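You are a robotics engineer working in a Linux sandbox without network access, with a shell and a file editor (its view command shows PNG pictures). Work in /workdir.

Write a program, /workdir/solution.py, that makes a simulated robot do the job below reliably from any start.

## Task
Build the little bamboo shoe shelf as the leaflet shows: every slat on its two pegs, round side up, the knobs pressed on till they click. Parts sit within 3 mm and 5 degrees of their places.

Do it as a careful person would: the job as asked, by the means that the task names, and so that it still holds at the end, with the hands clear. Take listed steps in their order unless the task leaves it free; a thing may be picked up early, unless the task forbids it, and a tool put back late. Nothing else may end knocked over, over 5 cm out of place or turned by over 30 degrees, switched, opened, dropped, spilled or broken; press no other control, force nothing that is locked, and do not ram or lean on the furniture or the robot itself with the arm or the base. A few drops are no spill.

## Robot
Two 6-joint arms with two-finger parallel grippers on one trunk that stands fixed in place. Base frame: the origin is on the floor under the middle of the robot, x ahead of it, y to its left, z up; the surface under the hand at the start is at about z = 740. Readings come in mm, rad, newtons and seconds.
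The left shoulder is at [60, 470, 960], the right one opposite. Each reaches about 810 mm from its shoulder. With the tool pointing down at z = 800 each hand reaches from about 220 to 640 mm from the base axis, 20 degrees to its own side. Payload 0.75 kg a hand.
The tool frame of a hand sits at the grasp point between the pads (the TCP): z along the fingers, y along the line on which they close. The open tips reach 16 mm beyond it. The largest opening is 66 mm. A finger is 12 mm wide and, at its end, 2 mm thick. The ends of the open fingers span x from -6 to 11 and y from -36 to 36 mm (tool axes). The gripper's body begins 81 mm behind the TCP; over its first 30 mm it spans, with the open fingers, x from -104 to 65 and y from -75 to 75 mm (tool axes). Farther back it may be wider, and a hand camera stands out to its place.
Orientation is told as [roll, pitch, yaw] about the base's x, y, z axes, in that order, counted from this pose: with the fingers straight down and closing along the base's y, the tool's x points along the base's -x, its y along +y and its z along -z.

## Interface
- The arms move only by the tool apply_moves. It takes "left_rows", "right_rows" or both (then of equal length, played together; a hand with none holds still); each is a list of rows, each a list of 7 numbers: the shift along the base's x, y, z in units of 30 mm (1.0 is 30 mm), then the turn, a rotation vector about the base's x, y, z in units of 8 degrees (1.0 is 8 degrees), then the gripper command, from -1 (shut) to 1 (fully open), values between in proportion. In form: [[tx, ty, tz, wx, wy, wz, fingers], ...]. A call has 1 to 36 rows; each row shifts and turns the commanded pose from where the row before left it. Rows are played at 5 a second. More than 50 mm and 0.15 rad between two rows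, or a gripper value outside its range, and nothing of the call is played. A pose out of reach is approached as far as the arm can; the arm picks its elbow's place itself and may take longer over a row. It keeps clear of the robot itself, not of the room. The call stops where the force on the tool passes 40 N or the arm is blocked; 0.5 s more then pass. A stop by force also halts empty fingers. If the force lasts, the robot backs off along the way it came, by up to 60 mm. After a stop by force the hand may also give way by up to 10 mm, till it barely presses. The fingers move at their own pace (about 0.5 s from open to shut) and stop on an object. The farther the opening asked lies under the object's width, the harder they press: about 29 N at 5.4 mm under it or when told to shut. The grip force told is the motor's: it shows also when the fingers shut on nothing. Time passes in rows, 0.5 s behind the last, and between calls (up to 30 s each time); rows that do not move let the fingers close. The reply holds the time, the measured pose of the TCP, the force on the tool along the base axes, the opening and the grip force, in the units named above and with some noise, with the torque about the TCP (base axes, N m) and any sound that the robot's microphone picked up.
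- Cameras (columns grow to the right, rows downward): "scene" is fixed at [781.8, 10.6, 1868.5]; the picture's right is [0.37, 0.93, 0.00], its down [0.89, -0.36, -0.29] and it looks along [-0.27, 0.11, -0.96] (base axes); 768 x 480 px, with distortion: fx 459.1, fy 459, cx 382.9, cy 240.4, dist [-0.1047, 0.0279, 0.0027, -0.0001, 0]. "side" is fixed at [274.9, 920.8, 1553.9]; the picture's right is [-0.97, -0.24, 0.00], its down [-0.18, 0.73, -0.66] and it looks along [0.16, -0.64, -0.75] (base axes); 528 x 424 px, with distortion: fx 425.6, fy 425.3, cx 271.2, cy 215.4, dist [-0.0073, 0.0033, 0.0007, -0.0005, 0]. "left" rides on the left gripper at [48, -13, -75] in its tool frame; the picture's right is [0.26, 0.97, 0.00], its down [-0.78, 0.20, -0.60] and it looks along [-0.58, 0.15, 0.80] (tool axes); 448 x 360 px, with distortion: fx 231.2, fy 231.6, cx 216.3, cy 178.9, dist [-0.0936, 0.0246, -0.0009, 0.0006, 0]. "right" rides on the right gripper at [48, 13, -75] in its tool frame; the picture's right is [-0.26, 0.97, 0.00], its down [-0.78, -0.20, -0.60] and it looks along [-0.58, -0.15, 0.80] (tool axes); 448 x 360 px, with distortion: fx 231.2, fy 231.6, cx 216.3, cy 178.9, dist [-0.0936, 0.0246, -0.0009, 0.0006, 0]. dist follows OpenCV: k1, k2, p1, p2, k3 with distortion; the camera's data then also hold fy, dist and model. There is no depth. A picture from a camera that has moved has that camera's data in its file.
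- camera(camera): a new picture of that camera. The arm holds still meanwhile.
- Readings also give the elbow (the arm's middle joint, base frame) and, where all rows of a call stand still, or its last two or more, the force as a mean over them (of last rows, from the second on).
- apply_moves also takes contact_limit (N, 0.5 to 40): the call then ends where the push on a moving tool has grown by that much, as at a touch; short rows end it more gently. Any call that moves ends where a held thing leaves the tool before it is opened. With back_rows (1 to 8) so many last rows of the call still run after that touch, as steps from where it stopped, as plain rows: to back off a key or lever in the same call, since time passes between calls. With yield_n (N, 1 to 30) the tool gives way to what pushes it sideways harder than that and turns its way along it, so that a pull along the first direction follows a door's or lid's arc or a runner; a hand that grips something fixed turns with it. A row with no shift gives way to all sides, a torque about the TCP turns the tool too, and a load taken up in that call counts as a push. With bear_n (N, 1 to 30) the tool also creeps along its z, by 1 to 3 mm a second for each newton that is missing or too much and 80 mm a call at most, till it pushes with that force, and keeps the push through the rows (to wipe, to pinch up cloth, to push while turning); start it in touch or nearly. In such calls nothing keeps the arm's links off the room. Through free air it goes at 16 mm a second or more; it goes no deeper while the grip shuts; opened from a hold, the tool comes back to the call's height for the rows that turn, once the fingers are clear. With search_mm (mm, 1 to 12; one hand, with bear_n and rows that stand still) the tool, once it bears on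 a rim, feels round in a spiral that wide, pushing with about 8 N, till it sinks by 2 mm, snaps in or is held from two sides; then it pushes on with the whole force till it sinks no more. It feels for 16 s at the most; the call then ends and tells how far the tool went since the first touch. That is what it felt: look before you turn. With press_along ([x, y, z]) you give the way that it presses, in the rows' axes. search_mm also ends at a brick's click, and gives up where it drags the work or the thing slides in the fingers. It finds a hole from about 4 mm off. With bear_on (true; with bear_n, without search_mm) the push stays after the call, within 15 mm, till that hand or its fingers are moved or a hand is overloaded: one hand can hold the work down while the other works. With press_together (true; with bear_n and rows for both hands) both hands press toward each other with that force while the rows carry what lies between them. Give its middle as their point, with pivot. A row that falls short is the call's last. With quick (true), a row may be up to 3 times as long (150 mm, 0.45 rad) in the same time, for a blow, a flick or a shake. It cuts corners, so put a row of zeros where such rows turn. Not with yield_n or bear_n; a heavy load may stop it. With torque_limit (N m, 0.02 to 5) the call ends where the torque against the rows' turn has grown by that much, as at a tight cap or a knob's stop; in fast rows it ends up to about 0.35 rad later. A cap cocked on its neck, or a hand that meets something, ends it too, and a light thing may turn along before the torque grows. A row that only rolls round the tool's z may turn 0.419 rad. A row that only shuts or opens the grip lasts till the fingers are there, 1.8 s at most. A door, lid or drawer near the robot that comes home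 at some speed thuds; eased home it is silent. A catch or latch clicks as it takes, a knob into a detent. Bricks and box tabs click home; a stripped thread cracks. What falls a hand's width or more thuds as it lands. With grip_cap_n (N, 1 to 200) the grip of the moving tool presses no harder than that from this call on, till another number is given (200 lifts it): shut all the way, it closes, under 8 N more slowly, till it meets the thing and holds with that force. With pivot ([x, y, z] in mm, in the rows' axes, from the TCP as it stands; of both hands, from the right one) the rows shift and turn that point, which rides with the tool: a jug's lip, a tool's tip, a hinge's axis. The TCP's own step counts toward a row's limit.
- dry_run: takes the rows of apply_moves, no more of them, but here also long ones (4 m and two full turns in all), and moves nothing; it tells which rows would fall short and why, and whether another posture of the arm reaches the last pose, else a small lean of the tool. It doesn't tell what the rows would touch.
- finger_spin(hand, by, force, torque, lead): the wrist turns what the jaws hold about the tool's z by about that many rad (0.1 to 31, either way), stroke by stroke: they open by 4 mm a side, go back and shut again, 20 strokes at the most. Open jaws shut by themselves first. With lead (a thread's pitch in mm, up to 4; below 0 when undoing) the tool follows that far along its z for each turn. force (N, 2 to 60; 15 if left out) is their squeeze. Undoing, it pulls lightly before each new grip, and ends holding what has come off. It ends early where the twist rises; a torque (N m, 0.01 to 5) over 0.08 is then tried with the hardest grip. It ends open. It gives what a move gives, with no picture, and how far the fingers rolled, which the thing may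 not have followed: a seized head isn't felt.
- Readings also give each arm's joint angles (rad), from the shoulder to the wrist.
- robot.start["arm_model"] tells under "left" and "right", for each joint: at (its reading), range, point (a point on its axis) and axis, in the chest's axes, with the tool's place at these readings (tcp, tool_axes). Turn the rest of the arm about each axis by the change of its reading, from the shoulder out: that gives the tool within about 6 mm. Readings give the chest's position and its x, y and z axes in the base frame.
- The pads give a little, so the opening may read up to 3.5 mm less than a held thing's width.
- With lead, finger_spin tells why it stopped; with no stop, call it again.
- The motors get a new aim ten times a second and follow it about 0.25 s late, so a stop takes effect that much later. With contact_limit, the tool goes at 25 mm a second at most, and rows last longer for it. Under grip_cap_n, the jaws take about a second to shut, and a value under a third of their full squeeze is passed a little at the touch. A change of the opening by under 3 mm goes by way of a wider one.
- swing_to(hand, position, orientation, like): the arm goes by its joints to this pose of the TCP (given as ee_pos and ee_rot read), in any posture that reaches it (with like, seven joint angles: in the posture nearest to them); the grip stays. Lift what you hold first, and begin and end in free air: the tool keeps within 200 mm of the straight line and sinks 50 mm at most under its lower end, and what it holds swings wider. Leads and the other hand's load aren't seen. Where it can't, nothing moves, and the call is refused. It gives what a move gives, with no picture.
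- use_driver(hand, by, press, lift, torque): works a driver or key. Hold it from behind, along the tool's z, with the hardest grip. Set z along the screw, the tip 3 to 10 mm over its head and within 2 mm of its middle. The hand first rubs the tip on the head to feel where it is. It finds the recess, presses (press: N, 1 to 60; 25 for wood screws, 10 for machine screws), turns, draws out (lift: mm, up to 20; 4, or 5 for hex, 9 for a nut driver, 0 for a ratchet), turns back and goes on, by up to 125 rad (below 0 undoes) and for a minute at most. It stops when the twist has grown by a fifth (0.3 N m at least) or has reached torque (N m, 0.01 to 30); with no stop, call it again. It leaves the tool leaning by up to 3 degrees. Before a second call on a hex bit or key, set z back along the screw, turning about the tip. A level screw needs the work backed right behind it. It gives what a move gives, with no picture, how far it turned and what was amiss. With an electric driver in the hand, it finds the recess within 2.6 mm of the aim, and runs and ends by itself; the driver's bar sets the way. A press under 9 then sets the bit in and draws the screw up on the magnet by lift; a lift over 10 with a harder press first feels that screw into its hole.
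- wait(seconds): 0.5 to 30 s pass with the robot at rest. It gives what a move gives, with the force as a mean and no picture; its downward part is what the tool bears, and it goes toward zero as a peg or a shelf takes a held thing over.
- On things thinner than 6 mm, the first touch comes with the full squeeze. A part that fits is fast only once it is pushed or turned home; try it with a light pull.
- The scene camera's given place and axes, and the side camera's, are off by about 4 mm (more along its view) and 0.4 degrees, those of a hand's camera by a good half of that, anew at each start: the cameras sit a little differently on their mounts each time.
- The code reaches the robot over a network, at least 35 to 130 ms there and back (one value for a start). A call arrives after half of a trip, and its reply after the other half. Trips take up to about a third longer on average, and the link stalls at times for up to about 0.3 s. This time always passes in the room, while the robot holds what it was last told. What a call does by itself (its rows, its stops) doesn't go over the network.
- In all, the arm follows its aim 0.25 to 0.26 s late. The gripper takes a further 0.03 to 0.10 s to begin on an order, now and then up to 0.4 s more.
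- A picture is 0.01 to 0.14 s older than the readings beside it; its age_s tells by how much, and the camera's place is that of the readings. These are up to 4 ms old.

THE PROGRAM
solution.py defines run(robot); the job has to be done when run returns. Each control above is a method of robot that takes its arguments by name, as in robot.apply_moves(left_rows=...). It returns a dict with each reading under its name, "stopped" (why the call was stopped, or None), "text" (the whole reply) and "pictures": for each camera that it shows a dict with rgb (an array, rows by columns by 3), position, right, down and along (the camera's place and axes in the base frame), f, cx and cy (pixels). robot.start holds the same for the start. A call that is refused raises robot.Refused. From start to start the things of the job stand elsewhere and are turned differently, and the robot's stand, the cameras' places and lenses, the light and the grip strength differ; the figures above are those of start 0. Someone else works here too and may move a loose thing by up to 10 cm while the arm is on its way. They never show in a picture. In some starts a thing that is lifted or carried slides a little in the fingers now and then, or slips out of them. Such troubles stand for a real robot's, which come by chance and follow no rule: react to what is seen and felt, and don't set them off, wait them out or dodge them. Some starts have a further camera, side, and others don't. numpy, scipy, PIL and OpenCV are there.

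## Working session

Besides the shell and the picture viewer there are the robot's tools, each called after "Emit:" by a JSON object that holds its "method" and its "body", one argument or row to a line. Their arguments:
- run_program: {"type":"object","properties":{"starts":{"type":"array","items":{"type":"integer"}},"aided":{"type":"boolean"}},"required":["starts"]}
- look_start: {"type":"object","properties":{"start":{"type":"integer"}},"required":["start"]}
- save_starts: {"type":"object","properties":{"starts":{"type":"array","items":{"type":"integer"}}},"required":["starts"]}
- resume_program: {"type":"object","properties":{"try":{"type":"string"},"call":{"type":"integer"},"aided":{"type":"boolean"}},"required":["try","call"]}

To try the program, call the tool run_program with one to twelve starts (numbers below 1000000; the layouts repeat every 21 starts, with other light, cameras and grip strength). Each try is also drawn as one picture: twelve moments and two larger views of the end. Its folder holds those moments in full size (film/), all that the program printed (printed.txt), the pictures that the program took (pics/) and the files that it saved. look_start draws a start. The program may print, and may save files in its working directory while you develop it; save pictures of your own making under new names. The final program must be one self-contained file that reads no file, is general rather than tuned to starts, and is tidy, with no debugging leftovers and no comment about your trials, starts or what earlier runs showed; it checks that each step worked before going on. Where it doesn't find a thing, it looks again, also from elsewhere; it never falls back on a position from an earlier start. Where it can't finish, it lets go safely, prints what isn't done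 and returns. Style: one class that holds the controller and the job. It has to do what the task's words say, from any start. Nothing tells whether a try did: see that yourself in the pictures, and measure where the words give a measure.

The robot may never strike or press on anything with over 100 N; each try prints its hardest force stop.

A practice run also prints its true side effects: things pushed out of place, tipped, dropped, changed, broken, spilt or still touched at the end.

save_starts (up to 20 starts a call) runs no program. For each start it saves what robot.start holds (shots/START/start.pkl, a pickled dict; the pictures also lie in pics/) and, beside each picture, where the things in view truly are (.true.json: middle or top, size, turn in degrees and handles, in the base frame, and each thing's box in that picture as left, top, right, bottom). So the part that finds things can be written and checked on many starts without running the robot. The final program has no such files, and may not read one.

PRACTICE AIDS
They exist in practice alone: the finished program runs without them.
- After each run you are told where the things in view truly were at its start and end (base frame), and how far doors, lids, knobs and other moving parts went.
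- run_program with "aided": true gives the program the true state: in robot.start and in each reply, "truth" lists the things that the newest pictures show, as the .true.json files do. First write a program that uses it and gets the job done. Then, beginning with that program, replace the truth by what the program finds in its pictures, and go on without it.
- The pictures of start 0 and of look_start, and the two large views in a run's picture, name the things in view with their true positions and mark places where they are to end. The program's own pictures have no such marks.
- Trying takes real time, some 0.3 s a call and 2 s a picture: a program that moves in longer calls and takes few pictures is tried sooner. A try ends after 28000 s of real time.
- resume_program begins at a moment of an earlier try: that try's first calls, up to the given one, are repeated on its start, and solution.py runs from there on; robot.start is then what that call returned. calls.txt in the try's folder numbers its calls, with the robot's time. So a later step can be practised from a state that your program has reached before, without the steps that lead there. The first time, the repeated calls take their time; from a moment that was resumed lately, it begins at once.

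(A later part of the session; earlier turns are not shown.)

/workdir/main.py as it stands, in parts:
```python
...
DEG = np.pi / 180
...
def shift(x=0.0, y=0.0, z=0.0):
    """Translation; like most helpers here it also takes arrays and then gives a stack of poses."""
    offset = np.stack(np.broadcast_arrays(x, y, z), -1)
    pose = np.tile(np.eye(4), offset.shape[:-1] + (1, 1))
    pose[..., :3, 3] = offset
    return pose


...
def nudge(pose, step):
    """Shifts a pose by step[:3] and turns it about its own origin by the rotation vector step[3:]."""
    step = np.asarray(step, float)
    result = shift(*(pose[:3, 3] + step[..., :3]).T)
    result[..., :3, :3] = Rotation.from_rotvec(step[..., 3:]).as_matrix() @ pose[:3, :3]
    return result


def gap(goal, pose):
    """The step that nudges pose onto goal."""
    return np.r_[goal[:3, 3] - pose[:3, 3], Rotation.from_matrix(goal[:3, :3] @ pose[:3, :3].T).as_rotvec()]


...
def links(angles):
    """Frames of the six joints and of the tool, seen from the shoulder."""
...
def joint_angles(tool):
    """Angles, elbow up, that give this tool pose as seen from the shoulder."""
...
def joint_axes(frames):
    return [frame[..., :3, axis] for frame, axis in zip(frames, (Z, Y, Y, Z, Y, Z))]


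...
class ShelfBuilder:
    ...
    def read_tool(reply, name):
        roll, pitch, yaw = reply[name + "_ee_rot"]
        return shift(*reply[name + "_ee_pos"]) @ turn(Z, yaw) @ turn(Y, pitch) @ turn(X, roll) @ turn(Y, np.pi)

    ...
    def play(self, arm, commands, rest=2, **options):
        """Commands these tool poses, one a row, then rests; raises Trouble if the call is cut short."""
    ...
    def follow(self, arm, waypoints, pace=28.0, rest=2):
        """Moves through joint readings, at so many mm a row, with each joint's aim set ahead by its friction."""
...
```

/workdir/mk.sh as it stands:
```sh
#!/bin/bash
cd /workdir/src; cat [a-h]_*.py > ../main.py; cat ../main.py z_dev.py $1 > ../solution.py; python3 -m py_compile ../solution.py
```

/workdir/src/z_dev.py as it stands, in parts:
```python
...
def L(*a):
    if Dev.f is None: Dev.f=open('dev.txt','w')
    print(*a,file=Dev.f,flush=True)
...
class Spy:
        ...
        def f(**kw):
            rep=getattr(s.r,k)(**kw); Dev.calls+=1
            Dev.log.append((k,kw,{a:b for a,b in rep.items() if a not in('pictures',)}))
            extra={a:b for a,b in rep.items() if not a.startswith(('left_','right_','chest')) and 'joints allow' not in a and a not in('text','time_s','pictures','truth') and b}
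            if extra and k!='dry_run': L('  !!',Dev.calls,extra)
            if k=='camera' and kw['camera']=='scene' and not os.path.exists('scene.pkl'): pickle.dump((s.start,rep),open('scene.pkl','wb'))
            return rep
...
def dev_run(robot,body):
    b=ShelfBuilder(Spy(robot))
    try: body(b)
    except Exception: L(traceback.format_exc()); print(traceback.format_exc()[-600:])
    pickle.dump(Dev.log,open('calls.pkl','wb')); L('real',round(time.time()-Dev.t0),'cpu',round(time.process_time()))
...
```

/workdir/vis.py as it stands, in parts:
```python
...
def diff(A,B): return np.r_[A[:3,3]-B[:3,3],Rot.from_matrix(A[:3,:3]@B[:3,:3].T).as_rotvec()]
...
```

```bash
cd /workdir; cat > t18.py <<'EOF'
exec(open('main.py').read())
import pickle,sys
np.set_printoptions(suppress=True,linewidth=220,formatter={'float':lambda x:f'{x:6.2f}'})
o=pickle.load(open(f'runs/{sys.argv[1]}/id.pkl','rb')); log=pickle.load(open(f'runs/{sys.argv[1]}/calls.pkl','rb'))[-len(o):]
tags=[x[0] for x in o]; C=np.array([x[1] for x in o]); Q=np.array([x[2] for x in o]); T=[]
for x in o:
    fr=links(x[2]); tcp=fr[-1][:3,3]
    T.append([ax@(np.cross(tcp-f[:3,3],x[4])/1000+x[5]) for f,ax in zip(fr,joint_axes(fr))])
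T=np.array(T); Ld=(C-Q)*1000
for j in range(6):
    p=np.polyfit(Ld[:,j],T[:,j],1); print(j,'slope',round(p[0]*1000,1),'resid',np.std(T[:,j]-np.polyval(p,Ld[:,j])).round(3),'corr',np.corrcoef(Ld[:,j],T[:,j])[0,1].round(2))
for i in list(range(8))+list(range(len(o)-8,len(o))): print(tags[i],o[i][3],Ld[i],T[i],log[i][2]['left_ee_pos'],log[i][2]['left_ee_rot'])
for j in (2,):
  I=[i for i,t in enumerate(tags) if t==f'j{j}']
  for i in I: print(Ld[i],T[i],np.array(log[i][2]['left_joint angles'])[[0,1,3,4,5,6]]*[-1,1,1,-1,1,-1]*1000-Q[i]*1000)
EOF
python3 t18.py 009_start3
```

```text
0 slope -50.4 resid 0.273 corr -0.39
1 slope -10.6 resid 0.964 corr -0.17
2 slope -162.3 resid 1.927 corr -0.53
3 slope -4.8 resid 0.136 corr -0.06
4 slope 107.0 resid 1.473 corr 0.38
5 slope -3.6 resid 0.028 corr -0.33
zero 3.3 [  4.94 -33.84  18.73   4.87  -9.83   4.10] [  0.19  -0.58  -4.18  -0.02  -3.15  -0.04] [420.2, 132.0, 992.6] [-0.028, -0.021, 0.036]
zero 4.1 [  4.79 -33.55  18.60   4.87  -9.98   3.96] [ -0.15  -0.22  -4.00  -0.15  -3.21  -0.05] [420.2, 132.1, 992.7] [-0.028, -0.021, 0.036]
zero 5.0 [  4.64 -33.26  18.46   4.88 -10.14   3.81] [ -0.17  -0.33  -3.78  -0.14  -2.94  -0.05] [420.2, 132.2, 992.8] [-0.028, -0.021, 0.036]
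zero 5.8 [  4.49 -32.96  18.64   4.88 -10.62   3.66] [ -0.49  -0.20  -3.55  -0.28  -2.81  -0.03] [420.2, 132.3, 993.0] [-0.028, -0.021, 0.036]
zero 6.5 [  4.34 -32.68  18.51   4.89 -10.77   3.51] [ -0.04  -0.34  -3.49  -0.11  -2.72  -0.02] [420.2, 132.4, 993.1] [-0.028, -0.021, 0.036]
zero 7.3 [  4.04 -31.04  15.50   3.48  -7.98   3.24] [ -0.70  -0.90  -3.84  -0.38  -2.67  -0.00] [420.4, 132.8, 993.0] [-0.028, -0.023, 0.036]
zero 8.2 [  3.89 -30.76  15.36   3.49  -8.14   3.09] [  0.16  -0.37  -3.65  -0.02  -2.78  -0.03] [420.4, 132.9, 993.1] [-0.028, -0.023, 0.036]
zero 9.0 [  3.89 -30.74  15.68   3.49  -8.46   3.09] [ -0.52  -0.13  -3.19  -0.31  -2.55  -0.06] [420.4, 132.9, 993.2] [-0.028, -0.023, 0.036]
big1 156.7 [ -3.21 -23.57 -15.66   5.46   9.42  -2.01] [  0.07   2.48   0.64   0.00  -0.89   0.05] [420.4, 146.3, 978.5] [0.009, 0.0, 0.028]
big1 157.7 [ -3.50  17.12 -15.42   6.89   9.89  -4.41] [  0.75   0.61   2.53   0.34   1.61   0.05] [420.4, 146.1, 978.9] [0.007, 0.0, 0.026]
big1 158.7 [ -3.28 -25.19  -3.00   4.76  -0.89  -4.10] [ -0.06   2.21   1.43   0.04  -0.11   0.01] [421.1, 145.9, 981.5] [0.009, -0.001, 0.026]
big1 159.7 [ -3.77  16.16 -11.54   4.75   6.31  -4.53] [  0.75  -0.62  -0.06   0.31   0.18  -0.02] [420.9, 146.4, 979.6] [0.009, -0.001, 0.026]
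big8 162.1 [ -3.94 -22.69 -10.39   8.28   3.21  -4.99] [  0.15   1.18  -0.69   0.11  -1.12  -0.04] [420.2, 146.2, 980.5] [0.007, 0.002, 0.026]
big8 164.5 [ -3.62  16.96 -13.17   4.82   9.96  -3.36] [  0.17   0.03   1.83   0.07   1.44   0.01] [421.1, 146.1, 979.5] [0.007, -0.003, 0.027]
big8 166.9 [ -3.40 -21.75 -13.60   4.72   4.86  -4.17] [ -0.07   1.63   0.37  -0.02  -0.75   0.05] [420.2, 146.8, 980.0] [0.01, 0.0, 0.026]
big8 169.3 [ -3.35  17.92 -10.70   5.51   5.82  -4.17] [  0.03   1.34   4.03   0.03   2.55   0.03] [420.7, 146.1, 980.7] [0.007, -0.002, 0.026]
[ -2.34  18.85 -11.96   5.01   2.60  -1.08] [  0.02   0.96   3.13   0.01   2.06  -0.03] [  0.36   0.85   0.04   0.02  -0.40   1.92]
[ -2.34  18.19 -10.23   5.04   3.51  -3.09] [ -0.41   0.58   2.61  -0.17   1.99   0.01] [  0.36   0.19  -0.23   0.06   0.51  -0.09]
[ -2.19  17.90  -8.10   5.04   3.67  -2.93] [  0.14  -0.11   1.97   0.08   1.78   0.03] [  0.51  -0.10  -0.10   0.06   0.67   0.07]
[ -2.44  16.06  -5.11   5.05   4.52  -3.19] [ -0.28  -1.64  -1.84  -0.09  -0.54   0.01] [  0.26  -1.94   0.89   0.07  -0.48  -0.19]
[ -1.99  15.65  -4.78   5.04   6.61  -2.75] [ -0.12  -1.44  -1.56  -0.07  -0.38   0.01] [  0.71  -0.35   2.22   0.06  -2.39   0.25]
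[ -1.98  15.66  -6.41   4.99   3.15  -1.68] [  0.04  -0.63   0.53   0.01   0.72  -0.01] [  0.72  -0.34   0.59   0.01   0.15   1.32]
[ -2.12  15.32  -4.52   4.99   3.60  -1.82] [ -0.15  -2.01  -1.76  -0.10  -0.23  -0.02] [  0.58  -0.68   0.48   0.01   0.60   1.18]
[ -3.06  15.57 -12.26   5.71  10.97  -2.85] [ -0.02  -1.56  -1.79  -0.03  -0.53  -0.00] [ -0.36  -0.43  -0.26   0.73   0.97   0.15]
[ -3.09  16.51 -13.47   5.71  13.24  -2.89] [ -0.37  -1.75  -1.78  -0.19  -0.48  -0.02] [ -0.39   0.51  -1.47   0.73   3.24   0.11]
[ -2.28  15.12 -12.86   4.97  11.07  -3.01] [  0.11  -1.32  -1.18  -0.00  -0.36  -0.01] [  0.42  -0.88   0.14  -0.01  -0.93  -0.01]
[ -2.15  15.38 -15.61   4.97  11.57  -2.87] [  0.15  -0.53  -0.40   0.08  -0.13  -0.02] [  0.55  -0.62  -0.61  -0.01  -0.43   0.13]
[ -2.08  16.80 -19.25   4.25   9.66  -2.74] [  0.12   1.12   2.92  -0.00   1.75   0.01] [  0.62   0.80  -2.25  -0.73   2.66   0.26]
[ -1.93  14.96 -17.59   4.24   5.02  -2.58] [  0.32   1.95   3.81   0.14   2.04   0.02] [  0.77   0.96   1.41  -0.74   0.02   0.42]
[ -1.92  14.45 -18.42   4.24   4.36  -2.56] [ -0.12   0.50   1.93  -0.05   1.50   0.03] [  0.78   0.45   0.58  -0.74  -0.64   0.44]
[ -2.10  14.26 -16.11   4.97   5.18  -2.80] [  0.08   1.13   3.73   0.05   2.44   0.02] [  0.60   0.26   1.89  -0.01   0.18   0.20]
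[ -1.86  14.66 -10.76   4.28   2.39  -2.50] [ -0.02   1.35   4.03  -0.01   2.57   0.04] [  0.84   0.66   0.24  -0.70   0.39   0.50]
[ -1.56  14.74 -11.90   3.57   2.15  -2.14] [ -0.13   0.72   2.76  -0.05   1.87   0.02] [  1.14   0.74  -0.90  -1.41   0.15   0.86]
[ -1.57  12.78 -11.41   5.01   5.87  -2.30] [ -0.12  -0.31   0.09  -0.06   0.44  -0.00] [  1.13  -1.22   1.59   0.03  -1.13   0.70]
[ -1.42  14.12 -15.96   4.31   9.19  -2.13] [ -0.37  -0.17   0.41  -0.17   0.52  -0.00] [  1.28   0.12  -0.96  -0.67   2.19   0.87]
[ -1.27  13.86 -17.53   4.31   9.03  -1.97] [ -0.01   1.30   3.40  -0.03   2.08   0.00] [  1.43  -0.14  -0.53  -0.67   2.03   1.03]
[ -1.94  14.71 -12.93   5.04   5.11  -2.70] [ -0.05   1.40   3.89  -0.05   2.44  -0.02] [  0.76   0.71  -1.93   0.06   3.11   0.30]
[ -2.08  14.49 -13.57   5.05   3.97  -2.83] [ -0.17   1.63   3.91  -0.08   2.33  -0.01] [  0.62   1.49  -2.57   0.06   1.97   0.17]
[ -2.20  13.11  -8.98   5.00   1.36  -0.93] [ -0.01   0.77   3.09  -0.07   2.17  -0.07] [  0.50   0.11   0.02   0.02   1.36   2.07]
[ -2.33  12.82  -6.50   5.00   1.17  -1.06] [ -0.06  -0.63  -0.00  -0.08   0.45  -0.01] [  0.37  -0.18   0.50   0.02   1.17   1.94]
[ -2.33  12.79  -4.80   5.00   1.49  -1.06] [ -0.22  -0.32   0.53  -0.12   0.75   0.04] [  0.37  -0.21   0.20   0.02  -0.51   1.94]
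[ -2.60  13.76  -6.08   5.02   6.63  -1.38] [  0.43  -1.67  -1.97   0.15  -0.63  -0.02] [  0.10   0.76  -1.08   0.04   3.63   1.62]
[ -2.33  12.53  -4.04   5.01   5.00  -1.08] [ -0.26  -1.93  -2.07  -0.13  -0.62  -0.01] [  0.37  -0.47  -0.04   0.02  -0.00   1.92]
[ -2.30  11.19  -2.87   5.01   7.16  -1.06] [  0.15  -1.06  -1.35   0.05  -0.42   0.01] [  0.40  -1.81   3.13   0.03  -1.84   1.94]
[ -2.25  12.80  -7.48   4.29  10.04  -0.96] [ -0.05  -1.23  -1.25   0.00  -0.40   0.03] [  0.45  -0.20  -0.48  -0.69   0.04   2.04]
[ -2.40  13.01  -6.49   4.29  10.84  -1.11] [  0.15  -1.76  -1.84   0.02  -0.60   0.01] [  0.30   0.01  -1.49  -0.69   0.84   1.89]
[ -2.65  12.60 -11.80   4.99  13.61  -1.40] [ -0.24  -0.24  -0.13  -0.08  -0.07   0.04] [  0.05  -0.40  -1.80   0.01   1.61   1.60]
[ -1.93  11.73  -9.04   3.56  12.31  -0.56] [ -0.17  -0.80  -0.79  -0.06  -0.35   0.04] [  0.77  -1.27   0.96  -1.42   0.31   2.44]
```

```bash
cd /workdir; cat > src/x3.py <<'EOF'
def body(b):
    arm=b.arms[0]; out=[]; rng=np.random.default_rng(1)
    def go(tag,path,rest=1):
        r=b.play(arm,arm.shoulder@links(np.array(path))[-1],rest); out.append((tag,np.array(path[-1]),arm.angles.copy(),r['time_s'],r['left_ft_force'],r['left_torque']))
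    for pi,q0 in enumerate((np.array([-0.75,0.45,1.15,0,1.5,-0.8]),np.array([-0.6,0.1,2.0,0.1,1.1,-0.3]))):
        b.follow(arm,[q0]); c0=joint_angles(inv(arm.shoulder)@arm.command)
        for name,A,n in (('a1',[12,56,22,18,18,22],1),('a3',[12,56,22,18,18,22],3),('a6',[12,56,22,18,18,22],6),('b3',[12,56,-22,18,-18,22],3)):
            A=np.array(A)/1000
            for k in range(9):
                c=joint_angles(nudge(links(c0)[-1],rng.normal(size=6)*[1,1,1,.004,.004,.004]))
                go(f'{pi}{name}',[c-A,c-A]+list(np.linspace(c-A,c,n+1)[1:]),1)
    c=c0; e=np.eye(6); go('x',[c-.03*e[1]],1); c=c-.03*e[1]
    for j,(n,d) in enumerate([(6,.0015),(0,.004),(8,.002),(6,.002),(6,.002),(6,.003)]):
        for s,m in ((1,n),(-1,n+2),(1,n)):
            for i in range(m*(n>0)):
                c=c+s*d*e[j]; go(f'j{j}',[c+.008*e[1],c],0)
    pickle.dump(out,open('id.pkl','wb'))
def run(robot): dev_run(robot,body)
EOF
./mk.sh x3.py
cat > t19.py <<'EOF'
exec(open('main.py').read())
import pickle,sys
np.set_printoptions(suppress=True,linewidth=220,formatter={'float':lambda x:f'{x:5.1f}'})
o=pickle.load(open(f'runs/{sys.argv[1]}/id.pkl','rb'))
tags=np.array([x[0] for x in o]); C=np.array([x[1] for x in o]); Q=np.array([x[2] for x in o])
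for t in dict.fromkeys(tags):
    I=np.flatnonzero(tags==t)
    if t[0]=='j':
        j=int(t[1]); print(t,'dq',1000*(Q[I,j]-Q[I-1,j])); print('   ld',1000*(C[I,j]-Q[I,j])); print('  others sd',1000*(Q[I]-Q[I-1]).std(0))
    elif t!='x':
        E=np.array([gap(links(Q[i])[-1],links(C[i])[-1]) for i in I])*[1,1,1,1000,1000,1000]
        print(t,'lead',1000*(C-Q)[I].mean(0),'sd',1000*(C-Q)[I][1:].std(0),'cart sd',np.array2string(E[1:].std(0),formatter={'float':lambda x:f'{x:.2f}'}))
EOF
```

```text
(no output)
```

Emit:
{"method": "run_program", "body": {
  "starts": [3]
}}

```text
start 3: the program ran to its end; ended at 249 s after 181 calls; force stops 0; side effects: none; picture: runs/010_start3/film.png
truly, at the start (base frame, mm): shelf frame middle [458.0, 24.0, 763.0], turned -90.0 degrees; bamboo slat middle [343.0, 229.0, 744.0], turned -85.0 degrees; bamboo slat middle [329.0, -175.0, 744.0], turned -88.0 degrees; bamboo slat middle [359.0, 280.0, 744.0], turned -86.0 degrees; bamboo slat middle [376.0, -231.0, 744.0], turned -85.0 degrees; bamboo slat middle [357.0, 347.0, 744.0], turned -92.0 degrees; bamboo slat middle [381.0, -399.0, 744.0], turned 96.0 degrees; bamboo slat middle [362.0, 407.0, 744.0], turned -91.0 degrees; bamboo slat middle [324.0, -313.0, 744.0], turned -94.0 degrees; bamboo slat middle [372.0, 495.0, 744.0], turned -99.0 degrees; bamboo slat middle [585.0, -451.0, 744.0], turned 11.0 degrees; top rail middle [281.0, 29.0, 755.0], turned -95.0 degrees; top rail middle [583.0, 35.0, 755.0], turned -90.0 degrees; bamboo post middle [528.0, 424.0, 829.0], turned -99.0 degrees; bamboo post middle [518.0, 368.0, 829.0], turned -99.0 degrees; bamboo post middle [509.0, 313.0, 829.0], turned -99.0 degrees
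truly, at the end (base frame, mm): shelf frame middle [458.0, 24.0, 763.0], turned -90.0 degrees; bamboo slat middle [343.0, 229.0, 744.0], turned -85.0 degrees; bamboo slat middle [329.0, -175.0, 744.0], turned -88.0 degrees; bamboo slat middle [359.0, 280.0, 744.0], turned -86.0 degrees; bamboo slat middle [376.0, -231.0, 744.0], turned -85.0 degrees; bamboo slat middle [357.0, 347.0, 744.0], turned -92.0 degrees; bamboo slat middle [381.0, -399.0, 744.0], turned 96.0 degrees; bamboo slat middle [362.0, 407.0, 744.0], turned -91.0 degrees; bamboo slat middle [324.0, -313.0, 744.0], turned -94.0 degrees; bamboo slat middle [372.0, 495.0, 744.0], turned -99.0 degrees; bamboo slat middle [585.0, -451.0, 744.0], turned 11.0 degrees; top rail middle [281.0, 29.0, 755.0], turned -95.0 degrees; top rail middle [583.0, 35.0, 755.0], turned -90.0 degrees; bamboo post middle [528.0, 424.0, 829.0], turned -99.0 degrees; bamboo post middle [518.0, 368.0, 829.0], turned -99.0 degrees; bamboo post middle [509.0, 313.0, 829.0], turned -99.0 degrees
```

```bash
cd /workdir; python3 t19.py 010_start3
```

```text
0a1 lead [ -1.4  23.2  -3.2   8.0   2.8  -0.6] sd [  3.1   4.3  10.4   2.0   7.1   2.8] cart sd [1.57 0.56 1.92 2.48 1.21 2.05]
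0a3 lead [  1.4  22.3  -5.0   6.3   7.2   2.0] sd [  2.2   3.1   4.7   0.6   4.7   2.3] cart sd [0.58 1.15 0.81 1.94 1.87 1.85]
0a6 lead [  1.7  18.6  -1.0   6.5   4.6   1.7] sd [  0.9   1.4   2.4   1.1   2.7   2.8] cart sd [0.56 0.43 0.56 1.50 1.89 2.53]
0b3 lead [  0.7  19.0 -11.1   6.4  -2.7   2.1] sd [  2.2   2.3   5.0   2.1   2.7   2.7] cart sd [0.69 0.95 0.67 1.93 1.58 1.88]
1a1 lead [ -5.0  31.4   8.1  21.1 -14.3 -15.7] sd [  1.6   3.1   4.4   3.0   2.8   2.4] cart sd [0.84 0.63 0.86 2.69 2.58 1.76]
1a3 lead [ -6.8  27.3   6.2  20.0  -9.3 -17.2] sd [  2.5   2.2   2.3   2.3   2.0   4.4] cart sd [0.73 0.79 0.50 1.51 1.95 1.63]
1a6 lead [ -6.9  27.6   5.1  18.5  -9.3 -16.7] sd [  2.2   1.6   1.4   1.4   2.0   3.4] cart sd [0.55 0.51 0.42 1.60 2.07 2.23]
1b3 lead [ -7.3  26.6  -6.7  20.0 -14.2 -16.3] sd [  1.5   1.8   2.2   1.3   2.6   3.5] cart sd [0.55 0.34 0.61 1.46 1.17 2.20]
j0 dq [  0.6   1.9   0.2   0.1   2.7   0.1   0.9   0.2   0.2  -0.6  -0.5  -3.3  -2.4   0.0   0.0  -0.0  -0.3   0.7   0.9   0.5]
   ld [ -7.6  -8.1  -6.8  -5.4  -6.6  -5.1  -7.5  -9.3 -11.0 -11.9 -12.9 -11.1 -10.2 -11.7 -10.2  -8.7  -6.9  -6.1  -5.5  -4.5]
  others sd [  1.2   0.6   0.7   0.4   1.8   1.8]
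j2 dq [ -1.6   0.4   1.3   0.4   1.3   7.8   1.3  -1.0   0.3   1.0  -0.2  -0.9  -0.2  -5.4  -1.5  -0.1  -4.2  -2.3   0.3   0.6   0.4   0.0   2.5   4.7   1.9   0.9]
   ld [ -2.1  -0.5   0.3   1.8   2.5  -3.3  -2.5   0.5  -1.9  -4.9  -6.7  -7.8  -9.6  -6.2  -6.7  -8.6  -6.4  -6.0  -4.3  -2.9  -1.3   0.7   0.2  -2.5  -2.3  -1.2]
  others sd [  1.1   0.7   2.5   1.4   2.7   1.2]
j3 dq [ -0.6   1.6   1.6  -0.2   5.7   1.1  -0.0  -0.2  -2.1  -6.3  -2.3   1.4   0.2  -1.6  -3.2   1.9   0.3   2.1   0.1   7.1]
   ld [ 19.2  19.6  20.0  22.2  18.5  19.3  17.3  15.5  15.6  20.0  20.3  16.9  14.7  14.4  19.6  19.6  21.4  21.3  23.2  18.1]
  others sd [  1.0   0.8   1.1   2.8   1.5   2.5]
j4 dq [  0.3  -2.1   6.1  -0.7   3.7  -2.6  -0.1  -3.7  -0.1   0.0   0.4  -3.7  -5.2   0.0   3.5   1.1   2.2  -0.1   5.3   4.5]
   ld [ -5.1  -1.0  -5.1  -2.5  -4.2   0.4  -1.6   0.1  -1.8  -3.8  -6.2  -4.5  -1.3  -3.3  -4.8  -3.9  -4.1  -2.0  -5.3  -7.8]
  others sd [  0.8   0.5   0.8   1.3   3.0   1.9]
j5 dq [  9.4  -0.5   2.4   1.2   0.4   9.5  -1.6  -0.3 -10.5  -1.2   0.1  -4.0  -4.5  -0.0  -0.0  -2.8   5.6   1.4   0.1  11.8]
   ld [-32.3 -28.8 -28.2 -26.4 -23.7 -30.2 -31.6 -34.3 -26.8 -28.5 -31.6 -30.6 -29.1 -32.1 -29.1 -23.2 -25.8 -24.1 -21.3 -30.1]
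  others sd [  0.8   0.6   0.7   1.6   1.7   5.0]
```

```bash
cd /workdir; cat > t20.py <<'EOF'
exec(open('main.py').read())
import pickle,sys
np.set_printoptions(suppress=True,linewidth=250,formatter={'float':lambda x:f'{x:.0f}'})
for run in sys.argv[1:]:
  o=pickle.load(open(f'runs/{run}/id.pkl','rb')); C=np.array([x[1] for x in o]); Q=np.array([x[2] for x in o])
  for j in (0,3,5): print(j,1000*(C-Q)[:,j])
  log=pickle.load(open(f'runs/{run}/calls.pkl','rb'))
  print(log[-1][1]); print(log[-1][2]['text'])
EOF
python3 t20.py 010_start3 009_start3; tail -3 runs/010_start3/calls.txt
```

```text
0 [-1 -5 -4 -1 4 2 -6 -2 0 4 2 -0 -2 -2 1 4 3 3 2 1 2 0 2 3 2 1 2 -1 6 2 0 -1 -1 1 -1 0 -6 -3 -7 -7 -5 -4 -4 -6 -3 -5 -8 -5 -5 -8 -7 -11 -10 -3 -6 -4 -6 -5 -10 -10 -6 -6 -8 -5 -7 -10 -8 -9 -8 -7 -4 -7 -9 -8 -8 -7 -5 -7 -5 -8 -9 -11 -12 -13 -11 -10 -12
 -10 -9 -7 -6 -5 -5 -5 -10 -10 -13 -13 -13 -14 -13 -13 -14 -14 -13 -13 -13 -12 -12 -13 -13 -14 -13 -13 -13 -13 -13 -12 -12 -12 -13 -13 -15 -16 -16 -16 -12 -13 -13 -13 -12 -13 -14 -14 -16 -16 -15 -16 -16 -17 -17 -16 -17 -16 -17 -17 -17 -17 -17 -17
 -16 -16 -16 -16 -16 -16 -16 -19 -19 -19 -19 -20 -18 -19 -19 -19 -19 -19 -19 -18 -19 -17 -17 -18 -17 -18 -17 -18 -19]
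3 [5 12 8 6 6 9 10 9 8 7 7 6 7 5 6 5 6 6 5 8 4 6 7 8 7 7 7 7 4 3 9 6 9 8 7 5 18 17 27 23 23 20 17 22 22 19 19 18 19 25 21 22 19 19 18 17 21 18 21 18 18 18 18 18 19 21 20 21 20 21 18 22 21 21 21 21 20 20 20 20 20 21 20 20 20 21 21 21 21 20 20 20 19 19
 21 20 20 21 19 19 20 18 20 20 19 19 18 18 19 18 18 19 19 18 18 15 19 17 17 19 20 20 22 18 19 17 15 16 20 20 17 15 14 20 20 21 21 23 18 19 18 16 17 17 17 15 19 19 19 19 18 17 17 18 16 17 17 18 19 21 19 19 18 18 19 19 20 21 22 19 21 19 19 21 18 20 18
 18 20]
5 [-3 -6 -1 -0 5 -1 -1 1 2 7 4 -1 0 -2 3 1 4 2 1 2 1 2 1 6 -1 -2 6 -1 6 6 4 -1 -1 2 0 3 -17 -14 -20 -18 -15 -16 -14 -15 -12 -16 -16 -12 -16 -21 -17 -24 -23 -11 -15 -10 -18 -17 -22 -17 -18 -14 -19 -17 -18 -22 -15 -19 -18 -12 -11 -15 -22 -22 -22 -23 -16
 -17 -17 -17 -17 -17 -19 -19 -21 -19 -19 -19 -19 -19 -18 -18 -18 -19 -20 -21 -23 -24 -23 -24 -24 -22 -22 -22 -23 -22 -21 -21 -22 -22 -22 -22 -20 -18 -18 -20 -20 -17 -17 -18 -25 -24 -26 -25 -21 -21 -18 -20 -23 -22 -21 -23 -25 -27 -28 -27 -26 -27 -24
 -23 -24 -23 -27 -24 -27 -23 -25 -25 -25 -25 -21 -22 -22 -23 -22 -23 -23 -25 -26 -32 -29 -28 -26 -24 -30 -32 -34 -27 -29 -32 -31 -29 -32 -29 -23 -26 -24 -21 -30]
{'left_rows': [[-0.012228785094276873, 0.008256614456369486, -0.08959087838675259, 0.03249941105112614, 0.050164775698920056, -0.021313777188455344, 1.0], [0.012228785094276873, -0.008256614456369486, 0.08959087838675259, -0.03206126063422137, -0.04748559693797997, -3.167133129858373e-16, 1.0]]}
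time_s: 249.3
left_ee_pos: [350.0, 305.4, 908.6]
left_ee_rot: [0.105, 0.026, -0.37]
left_ft_force: [1.1, -2.5, 1.1]
left_torque: [0.21, 0.2, 0.02]
left_opening: 65.8
left_finger_force: 0.0
left_joint angles: [0.574, 0.072, 0.0, 2.014, -0.11, 1.107, 0.255]
left_elbow: [123.8, 425.9, 1253.9]
right_ee_pos: [367.4, -200.2, 1009.8]
right_ee_rot: [-0.014, 0.007, 0.0]
right_ft_force: [-0.3, 0.6, -0.5]
right_torque: [-0.03, -0.01, -0.01]
right_opening: 66.2
right_finger_force: 0.1
right_joint angles: [0.723, 0.187, 0.0, 1.499, -0.005, 1.471, 0.723]
right_elbow: [147.0, -393.9, 1247.6]
left joints allow a turn about the tool's z of: [3.316, -2.793]
chest position: [0.1, 0.1, 960.0]
chest axes: [[1.0, 0.0, 0.0], [0.0, 1.0, 0.0], [0.0, 0.0, 1.0]]
0 [5 5 5 4 4 4 4 4 5 5 3 5 3 1 2 3 2 -0 -2 -3 -3 -5 -4 -3 -4 -3 -1 0 2 2 3 -2 -1 0 1 -0 -1 -1 -1 -1 -1 -1 -1 -1 -1 -1 -1 -1 -1 -1 -1 -1 -1 -2 -2 -2 -2 -2 -2 -1 -2 -2 -2 -3 -2 -2 -2 -2 -2 -3 -3 -3 -2 -2 -2 -2 -3 -2 -2 -2 -2 -2 -2 -2 -2 -3 -3 -2 -2 -2
 -2 -2 -2 -2 -2 -2 -1 -1 -2 -2 -2 -2 -2 -3 -2 -2 -2 -2 -3 -2 -2 -3 -3 -3 -3 -3 -5 -5 -5 -5 -5 -4 -4 -4 -5 -4 -4 -4 -4 -4 -4 -4 -4 -4 -4 -4 -4 -4 -4 -5 -4 -4 -5 -4 -5 -4 -4 -5 -5 -5 -4 -4 -4 -4 -4 -4 -3 -3 -3 -3 -3 -3 -4 -3 -3 -4 -4 -4 -3 -3 -2 -2 -3
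 -3 -4 -4 -4 -3 -3 -3 -3 -3 -3 -3 -3 -3 -3 -3 -3 -3 -3 -4 -4 -4 -3 -3]
3 [5 5 5 5 5 3 3 3 5 4 4 4 4 4 4 4 4 4 4 4 4 4 4 4 4 4 4 4 3 4 4 6 6 7 6 6 6 7 6 7 7 5 7 7 6 6 6 6 6 6 6 6 6 6 6 6 6 6 6 5 7 6 7 7 5 7 5 7 5 7 7 7 5 5 5 5 5 5 5 5 5 5 5 5 5 6 6 5 5 4 4 4 5 4 4 5 4 4 5 5 5 5 5 5 5 5 4 4 5 4 6 9 11 3 6 7 10 7 5 5 3 3 1
 -1 2 -0 3 1 3 5 7 4 6 8 10 7 7 7 7 8 7 7 8 7 8 7 7 8 8 3 3 3 8 8 8 8 6 6 2 2 6 6 7 7 7 7 7 7 2 6 5 5 7 7 7 7 7 7 7 7 7 7 7 7 7 7 7 7 5 7 5 5 8 5 5 6]
5 [4 4 4 4 4 3 3 3 3 2 0 0 1 1 1 0 0 0 0 0 1 1 -0 0 1 0 0 0 1 -1 -1 -1 -1 -2 -1 -1 -1 -2 -1 -1 -2 -2 -2 -2 -2 -2 -2 -2 -2 -2 -2 -2 -2 -3 -3 -3 -3 -3 -3 -2 -3 -3 -3 -4 -2 -2 -3 -3 -3 -4 -2 -3 -1 -1 -1 -1 -2 -1 -1 -3 -3 -3 -3 -2 -2 -3 -3 -3 -3 -3 -3 -3
 -3 -2 -2 -2 -2 -2 -3 -3 -1 -1 -1 -1 -1 -1 -1 -1 -1 -1 -1 -2 -1 -3 -3 -3 -3 -2 -2 -3 -3 -2 -2 -2 -3 -3 -3 -3 -3 -3 -3 -2 -2 -2 -2 -2 -2 -2 -2 -3 -2 -2 -3 -2 -3 -2 -2 -3 -3 -2 -2 -2 -2 -2 -2 -2 -1 -1 -0 -0 -1 -1 1 -0 3 2 5 9 11 7 4 1 -5 -8 -9 -12 -9
 -8 -9 -7 -4 -1 2 -0 3 -0 2 -4 -2 -4 -4 -5 -5 -3 -4 -4]
{'left_rows': [[0.004122467732171723, -0.00374683168769252, -0.08090284225563664, 0.024085271130836805, 0.026499923490973253, 4.989565691075263e-16, 1.0], [0.0038230698669963203, -0.003474714722481546, -0.08092968471042544, 0.024085271130836285, 0.026499923490972976, -8.172026357881446e-16, 1.0], [0.0035235764252718126, -0.003202510889580405, -0.08095450392731134, 0.024085271130836545, 0.026499923490973104, 8.452963745376287e-16, 1.0], [0.0032239948943204883, -0.0029302269940747767, -0.08097729928580671, 0.024085271130836576, 0.026499923490973083, -6.9051995398376e-16, 1.0], [0.0029243327636663706, -0.002657869843045546, -0.08099807021605253, 0.024085271130836416, 0.026499923490972754, 8.88392448836125e-16, 1.0], [0.00262459752484195, -0.002385446245409639, -0.08101681619875005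, 0.024085271130836885, 0.026499923490973597, -5.806019120053741e-16, 1.0], [0.0023247966712214444, -0.002112963011741916, -0.08103353676526695, 0.024085271130836385, 0.02649992349097285, 3.574505120851836e-16, 1.0], [0.0020249376978028976, -0.0018404269541122177, -0.0810482314975843, 0.02408527113083675, 0.02649992349097296, -4.039165004141998e-16, 1.0], [0.0, 0.0, 0.0, 0.0, 0.0, 0.0, 1.0]]}
time_s: 169.3
left_ee_pos: [420.7, 146.1, 980.7]
left_ee_rot: [0.007, -0.002, 0.026]
left_ft_force: [-10.4, 9.5, -3.9]
left_torque: [-0.16, -0.2, -0.03]
left_opening: 65.8
left_finger_force: 0.0
left_joint angles: [0.735, 0.459, 0.0, 1.185, -0.007, 1.501, 0.759]
left_elbow: [197.1, 346.2, 1204.3]
right_ee_pos: [367.4, -200.2, 1009.7]
right_ee_rot: [-0.014, 0.007, 0.002]
right_ft_force: [0.4, 0.2, -0.7]
right_torque: [-0.03, -0.04, 0.03]
right_opening: 66.2
right_finger_force: 0.0
right_joint angles: [0.723, 0.187, 0.0, 1.499, -0.005, 1.471, 0.721]
right_elbow: [145.4, -395.6, 1244.6]
left joints allow a turn about the tool's z of: [3.665, -2.269]
chest position: [0.1, 0.1, 960.0]
chest axes: [[1.0, 0.0, 0.0], [0.0, 1.0, 0.0], [0.0, 0.0, 1.0]]
179 247.3 s apply_moves
180 248.3 s apply_moves
181 249.3 s apply_moves
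```

```bash
cd /workdir; cat > t21.py <<'EOF'
exec(open('main.py').read())
import pickle,sys
np.set_printoptions(suppress=True,linewidth=250,formatter={'float':lambda x:f'{x:5.1f}'})
run='010_start3'
o=pickle.load(open(f'runs/{run}/id.pkl','rb')); log=pickle.load(open(f'runs/{run}/calls.pkl','rb')); S=shift(60,470,960)
# start command from first call
rows=[np.array(l[1]['left_rows']) for l in log]
cmd=S@links(o[-1][1])[-1]
for R in rows[::-1]:
    for r in R[::-1]: cmd=nudge(cmd,-np.r_[r[:3]*30,r[3:6]*8*DEG])
print(cmd[:3,3]); c0=cmd
Q=np.array([joint_angles(inv(S)@ShelfBuilder.read_tool(l[2],'left')) for l in log])
for d in (9,3,2):
    cmd=c0; C=[]
    for R in rows:
        for r in R.round(d): cmd=nudge(cmd,np.r_[r[:3]*30,r[3:6]*8*DEG])
        C.append(joint_angles(inv(S)@cmd))
    Ld=1000*(np.array(C)-Q)
    print(d)
    for a,b in ((1,10),(10,19),(19,28),(38,47),(47,56),(56,65),(65,74),(75,95),(95,121),(121,141),(141,161),(161,181)): print(a,Ld[a:b].mean(0),Ld[a:b].std(0))
EOF
python3 t21.py
```

```text
[346.6  73.1 1036.1]
9
1 [ -1.4  23.2  -3.2   8.0   2.8  -0.6] [  2.9   4.2   9.8   2.2   6.8   2.8]
10 [  1.4  22.3  -5.0   6.3   7.2   2.0] [  2.3   3.0   4.5   0.7   4.4   2.8]
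19 [  1.7  18.6  -1.0   6.5   4.6   1.7] [  0.9   1.8   2.6   1.1   3.3   2.7]
38 [ -5.0  31.4   8.1  21.1 -14.3 -15.7] [  1.5   3.1   4.1   3.0   2.7   2.3]
47 [ -6.8  27.3   6.2  20.0  -9.3 -17.2] [  2.5   2.4   2.4   2.1   3.3   4.2]
56 [ -6.9  27.6   5.1  18.5  -9.3 -16.7] [  2.1   1.6   1.4   1.3   1.9   3.2]
65 [ -7.3  26.6  -6.7  20.0 -14.2 -16.3] [  1.6   1.8   2.5   1.3   2.8   3.3]
75 [ -8.4  -2.4  -1.0  20.3 -10.3 -18.9] [  2.5   3.0   2.7   0.7   2.0   1.9]
95 [-12.4   5.2  -3.1  18.7  -9.6 -21.1] [  1.7   1.7   3.3   1.3   2.6   2.0]
121 [-14.2  10.0  -6.0  18.8  -5.6 -23.6] [  1.5   1.3   1.7   2.4   1.4   2.9]
141 [-16.9  13.0  -8.5  17.6  -3.4 -24.1] [  0.9   1.0   1.6   1.1   2.1   1.5]
161 [-18.5  15.3  -8.7  19.4  -5.3 -28.4] [  0.7   0.5   1.1   1.3   1.8   3.4]
3
1 [ -1.4  23.1  -3.1   8.0   2.8  -0.5] [  3.0   4.2   9.7   2.2   6.7   2.8]
10 [  1.4  22.0  -4.7   6.4   7.0   2.2] [  2.3   3.0   4.4   0.6   4.4   2.8]
19 [  1.4  17.9   0.3   7.0   3.7   1.6] [  0.9   1.7   2.3   1.1   3.0   2.7]
38 [ -5.7  30.6   9.0  21.8 -14.6 -16.3] [  1.5   3.0   4.1   3.0   2.7   2.3]
47 [ -7.5  26.0   7.9  20.9 -10.5 -18.1] [  2.5   2.5   2.4   2.2   3.2   4.3]
56 [ -7.6  26.1   7.0  19.8 -10.8 -17.8] [  2.0   1.6   1.4   1.3   1.8   3.1]
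65 [ -8.0  25.2  -5.2  20.9 -15.2 -17.1] [  1.6   1.8   2.5   1.3   2.8   3.3]
75 [ -8.6  -3.1  -0.2  21.1 -11.0 -19.3] [  2.5   3.3   3.1   0.7   2.1   1.9]
95 [-12.2   5.1  -3.2  19.0  -9.5 -20.7] [  1.6   1.9   3.4   1.6   2.9   2.2]
121 [-13.0  10.4  -6.5  18.0  -4.3 -21.6] [  1.3   1.3   1.8   2.4   1.4   2.7]
141 [-15.1  13.5  -9.2  15.7  -0.9 -21.0] [  0.9   1.0   1.5   1.1   2.0   1.7]
161 [-16.4  16.2  -9.9  16.6  -1.6 -24.7] [  0.8   0.5   1.0   1.3   1.9   3.5]
2
1 [ -2.0  23.2  -2.6   8.3   1.7   2.1] [  3.0   3.9   9.5   2.5   7.3   3.0]
10 [  1.4  20.3  -1.4   5.1   2.1   0.1] [  2.4   3.5   5.9   1.1   6.2   4.3]
19 [  0.9  30.6 -20.8   5.1  24.5 -13.3] [  1.0   9.2  15.2   1.4  17.2   5.1]
38 [-14.2  51.3 -16.1  31.0  24.1 -63.2] [  1.6   3.6   4.8   3.2   3.2   2.5]
47 [-17.3  49.5 -19.2  30.6  29.8 -65.0] [  2.6   2.1   2.4   2.8   3.2   4.4]
56 [ -8.3  44.8 -13.4  21.0  19.1 -52.9] [  4.7   2.5   3.7   5.4   5.3   6.5]
65 [  0.0  44.8 -25.7   9.6   9.1 -37.2] [  2.2   2.8   3.0   3.1   2.6   6.3]
75 [ -3.0  21.4 -26.5   4.8  15.4 -35.9] [  3.3   4.3   4.5   0.8   2.6   2.7]
95 [-12.5  32.7 -32.3   4.2  16.5 -43.8] [  2.3   2.2   3.5   1.8   3.1   2.5]
121 [-21.6  31.7 -25.8   9.7  12.1 -56.5] [  3.7   2.8   4.1   3.7   4.5   6.9]
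141 [-28.7  28.0 -18.8  13.0   6.9 -63.2] [  0.9   1.1   1.8   1.2   2.0   1.4]
161 [-32.4  27.2 -14.4  19.8  -1.5 -72.9] [  1.2   2.2   3.4   3.2   4.1   3.8]
```

```bash
cd /workdir; cat > src/x3.py <<'EOF'
def body(b):
    arm=b.arms[0]; out=[]; rng=np.random.default_rng(1)
    def go(tag,path,rest=1):
        r=b.play(arm,arm.shoulder@links(np.array(path))[-1],rest); out.append((tag,np.array(path[-1]),arm.angles.copy(),r['time_s'],r['left_ft_force'],r['left_torque']))
    for pi,q0 in enumerate((np.array([-0.75,0.62,1.05,0,1.45,-0.8]),np.array([-0.6,0.1,2.0,0.1,1.1,-0.3]))):
        b.follow(arm,[q0]); c0=joint_angles(inv(arm.shoulder)@arm.command)
        s=np.where(joint_angles(shift(z=-5)@links(c0)[-1])-c0>-1e-5,1,-1); L(s)
        A=np.array([12,60,22,18,18,22])/1000*s
        for name,prof,nd in (('lin6',np.linspace(1,0,7),2),('lin12',np.linspace(1,0,13),4),('ease8',np.linspace(1,0,9)**2,6),('ease16',np.linspace(1,0,17)**2,12)):
            for k in range(12):
                T=nudge(links(c0)[-1],rng.normal(size=6)*[.5,.5,.5,.002,.002,.002]); c=joint_angles(T)
                go(f'{pi}{name}',[c-A]+list(c-np.outer(prof,A)),1)
                go(f'D{pi}{name}',joint_angles(shift(z=np.linspace(0,-6,nd+1)[1:])@T),1)
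    pickle.dump(out,open('id.pkl','wb'))
def run(robot): dev_run(robot,body)
EOF
./mk.sh x3.py
cat > t19.py <<'EOF'
exec(open('main.py').read())
import pickle,sys
np.set_printoptions(suppress=True,linewidth=220,formatter={'float':lambda x:f'{x:5.2f}'})
o=pickle.load(open(f'runs/{sys.argv[1]}/id.pkl','rb'))
tags=np.array([x[0] for x in o]); C=np.array([x[1] for x in o]); Q=np.array([x[2] for x in o])
E=np.array([gap(links(q)[-1],links(c)[-1]) for q,c in zip(Q,C)])*[1,1,1,1000,1000,1000]
for t in dict.fromkeys(tags):
    I=np.flatnonzero(tags==t)
    if t[0]=='D': print('   descent mean',(E[I]-E[I-1]).mean(0),'sd',(E[I]-E[I-1]).std(0))
    else: print(t,'lead',(1000*(C-Q)[I].mean(0)).round(),'succ diff/sqrt2',np.sqrt((np.diff(E[I][1:],axis=0)**2).mean(0)/2))
EOF
```

```text
(no output)
```

Emit:
{"method": "run_program", "body": {
  "starts": [3]
}}

```text
start 3: the program ran to its end; ended at 518 s after 194 calls; force stops 0; side effects: none; picture: runs/011_start3/film.png
truly, at the start (base frame, mm): shelf frame middle [458.0, 24.0, 763.0], turned -90.0 degrees; bamboo slat middle [343.0, 229.0, 744.0], turned -85.0 degrees; bamboo slat middle [329.0, -175.0, 744.0], turned -88.0 degrees; bamboo slat middle [359.0, 280.0, 744.0], turned -86.0 degrees; bamboo slat middle [376.0, -231.0, 744.0], turned -85.0 degrees; bamboo slat middle [357.0, 347.0, 744.0], turned -92.0 degrees; bamboo slat middle [381.0, -399.0, 744.0], turned 96.0 degrees; bamboo slat middle [362.0, 407.0, 744.0], turned -91.0 degrees; bamboo slat middle [324.0, -313.0, 744.0], turned -94.0 degrees; bamboo slat middle [372.0, 495.0, 744.0], turned -99.0 degrees; bamboo slat middle [585.0, -451.0, 744.0], turned 11.0 degrees; top rail middle [281.0, 29.0, 755.0], turned -95.0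 degrees; top rail middle [583.0, 35.0, 755.0], turned -90.0 degrees; bamboo post middle [528.0, 424.0, 829.0], turned -99.0 degrees; bamboo post middle [518.0, 368.0, 829.0], turned -99.0 degrees; bamboo post middle [509.0, 313.0, 829.0], turned -99.0 degrees
truly, at the end (base frame, mm): shelf frame middle [458.0, 24.0, 763.0], turned -90.0 degrees; bamboo slat middle [343.0, 229.0, 744.0], turned -85.0 degrees; bamboo slat middle [329.0, -175.0, 744.0], turned -88.0 degrees; bamboo slat middle [359.0, 280.0, 744.0], turned -86.0 degrees; bamboo slat middle [376.0, -231.0, 744.0], turned -85.0 degrees; bamboo slat middle [357.0, 347.0, 744.0], turned -92.0 degrees; bamboo slat middle [381.0, -399.0, 744.0], turned 96.0 degrees; bamboo slat middle [362.0, 407.0, 744.0], turned -91.0 degrees; bamboo slat middle [324.0, -313.0, 744.0], turned -94.0 degrees; bamboo slat middle [372.0, 495.0, 744.0], turned -99.0 degrees; bamboo slat middle [585.0, -451.0, 744.0], turned 11.0 degrees; top rail middle [281.0, 29.0, 755.0], turned -95.0 degrees; top rail middle [583.0, 35.0, 755.0], turned -90.0 degrees; bamboo post middle [528.0, 424.0, 829.0], turned -99.0 degrees; bamboo post middle [518.0, 368.0, 829.0], turned -99.0 degrees; bamboo post middle [509.0, 313.0, 829.0], turned -99.0 degrees
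```

```bash
cd /workdir; python3 t19.py 011_start3; cat runs/011_start3/dev.txt
```

```text
0lin6 lead [ 0.00 23.00 -18.00  8.00 11.00  1.00] succ diff/sqrt2 [ 0.76  0.62  1.08  1.85  1.76  1.74]
   descent mean [ 0.30  0.24  0.55  0.72  0.94  0.17] sd [ 0.69  0.37  1.54  1.19  1.48  0.37]
0lin12 lead [-1.00 25.00 -28.00  8.00 21.00  0.00] succ diff/sqrt2 [ 0.48  0.62  0.75  1.82  1.47  2.76]
   descent mean [ 0.26  0.14  0.80 -0.16 -0.01  0.50] sd [ 0.21  0.62  1.14  1.03  1.19  0.86]
0ease8 lead [-4.00 24.00 -37.00  9.00 31.00 -1.00] succ diff/sqrt2 [ 0.56  0.53  0.85  1.15  2.54  2.19]
   descent mean [ 0.21  0.37  0.18  0.67  0.02  0.17] sd [ 0.57  0.54  1.35  1.20  1.72  0.69]
0ease16 lead [-5.00 24.00 -32.00 11.00 25.00  3.00] succ diff/sqrt2 [ 0.59  0.76  1.08  3.08  4.35  1.68]
   descent mean [ 0.43  0.29  1.09 -0.24 -0.42 -0.84] sd [ 0.76  0.81  1.65  3.28  3.04  2.36]
1lin6 lead [-16.00 27.00  7.00 28.00 -16.00 -29.00] succ diff/sqrt2 [ 0.77  0.95  0.75  1.88  1.90  2.01]
   descent mean [ 0.07  0.32  0.33  0.90  0.00  0.84] sd [ 0.72  0.40  0.78  1.15  1.43  1.68]
1lin12 lead [-15.00 27.00  5.00 25.00 -15.00 -26.00] succ diff/sqrt2 [ 0.56  0.43  0.46  1.78  1.09  1.72]
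   descent mean [ 0.23  0.46  0.11  0.47  0.97  0.93] sd [ 0.63  0.49  0.51  1.30  1.77  1.60]
1ease8 lead [-18.00 26.00  4.00 26.00 -14.00 -31.00] succ diff/sqrt2 [ 0.48  0.64  0.51  1.61  2.14  1.73]
   descent mean [ 0.39  0.17  0.42  0.37  0.73  1.51] sd [ 0.51  0.61  0.53  2.33  2.14  1.40]
1ease16 lead [-19.00 29.00  2.00 26.00 -15.00 -28.00] succ diff/sqrt2 [ 0.37  0.72  0.58  1.59  1.37  1.23]
   descent mean [ 0.25  0.03  0.60 -0.40  0.59  0.34] sd [ 0.54  0.55  0.72  1.27  2.24  1.76]
[ 1  1  1  1 -1  1]
[ 1  1  1  1 -1 -1]
real 418 cpu 3
```

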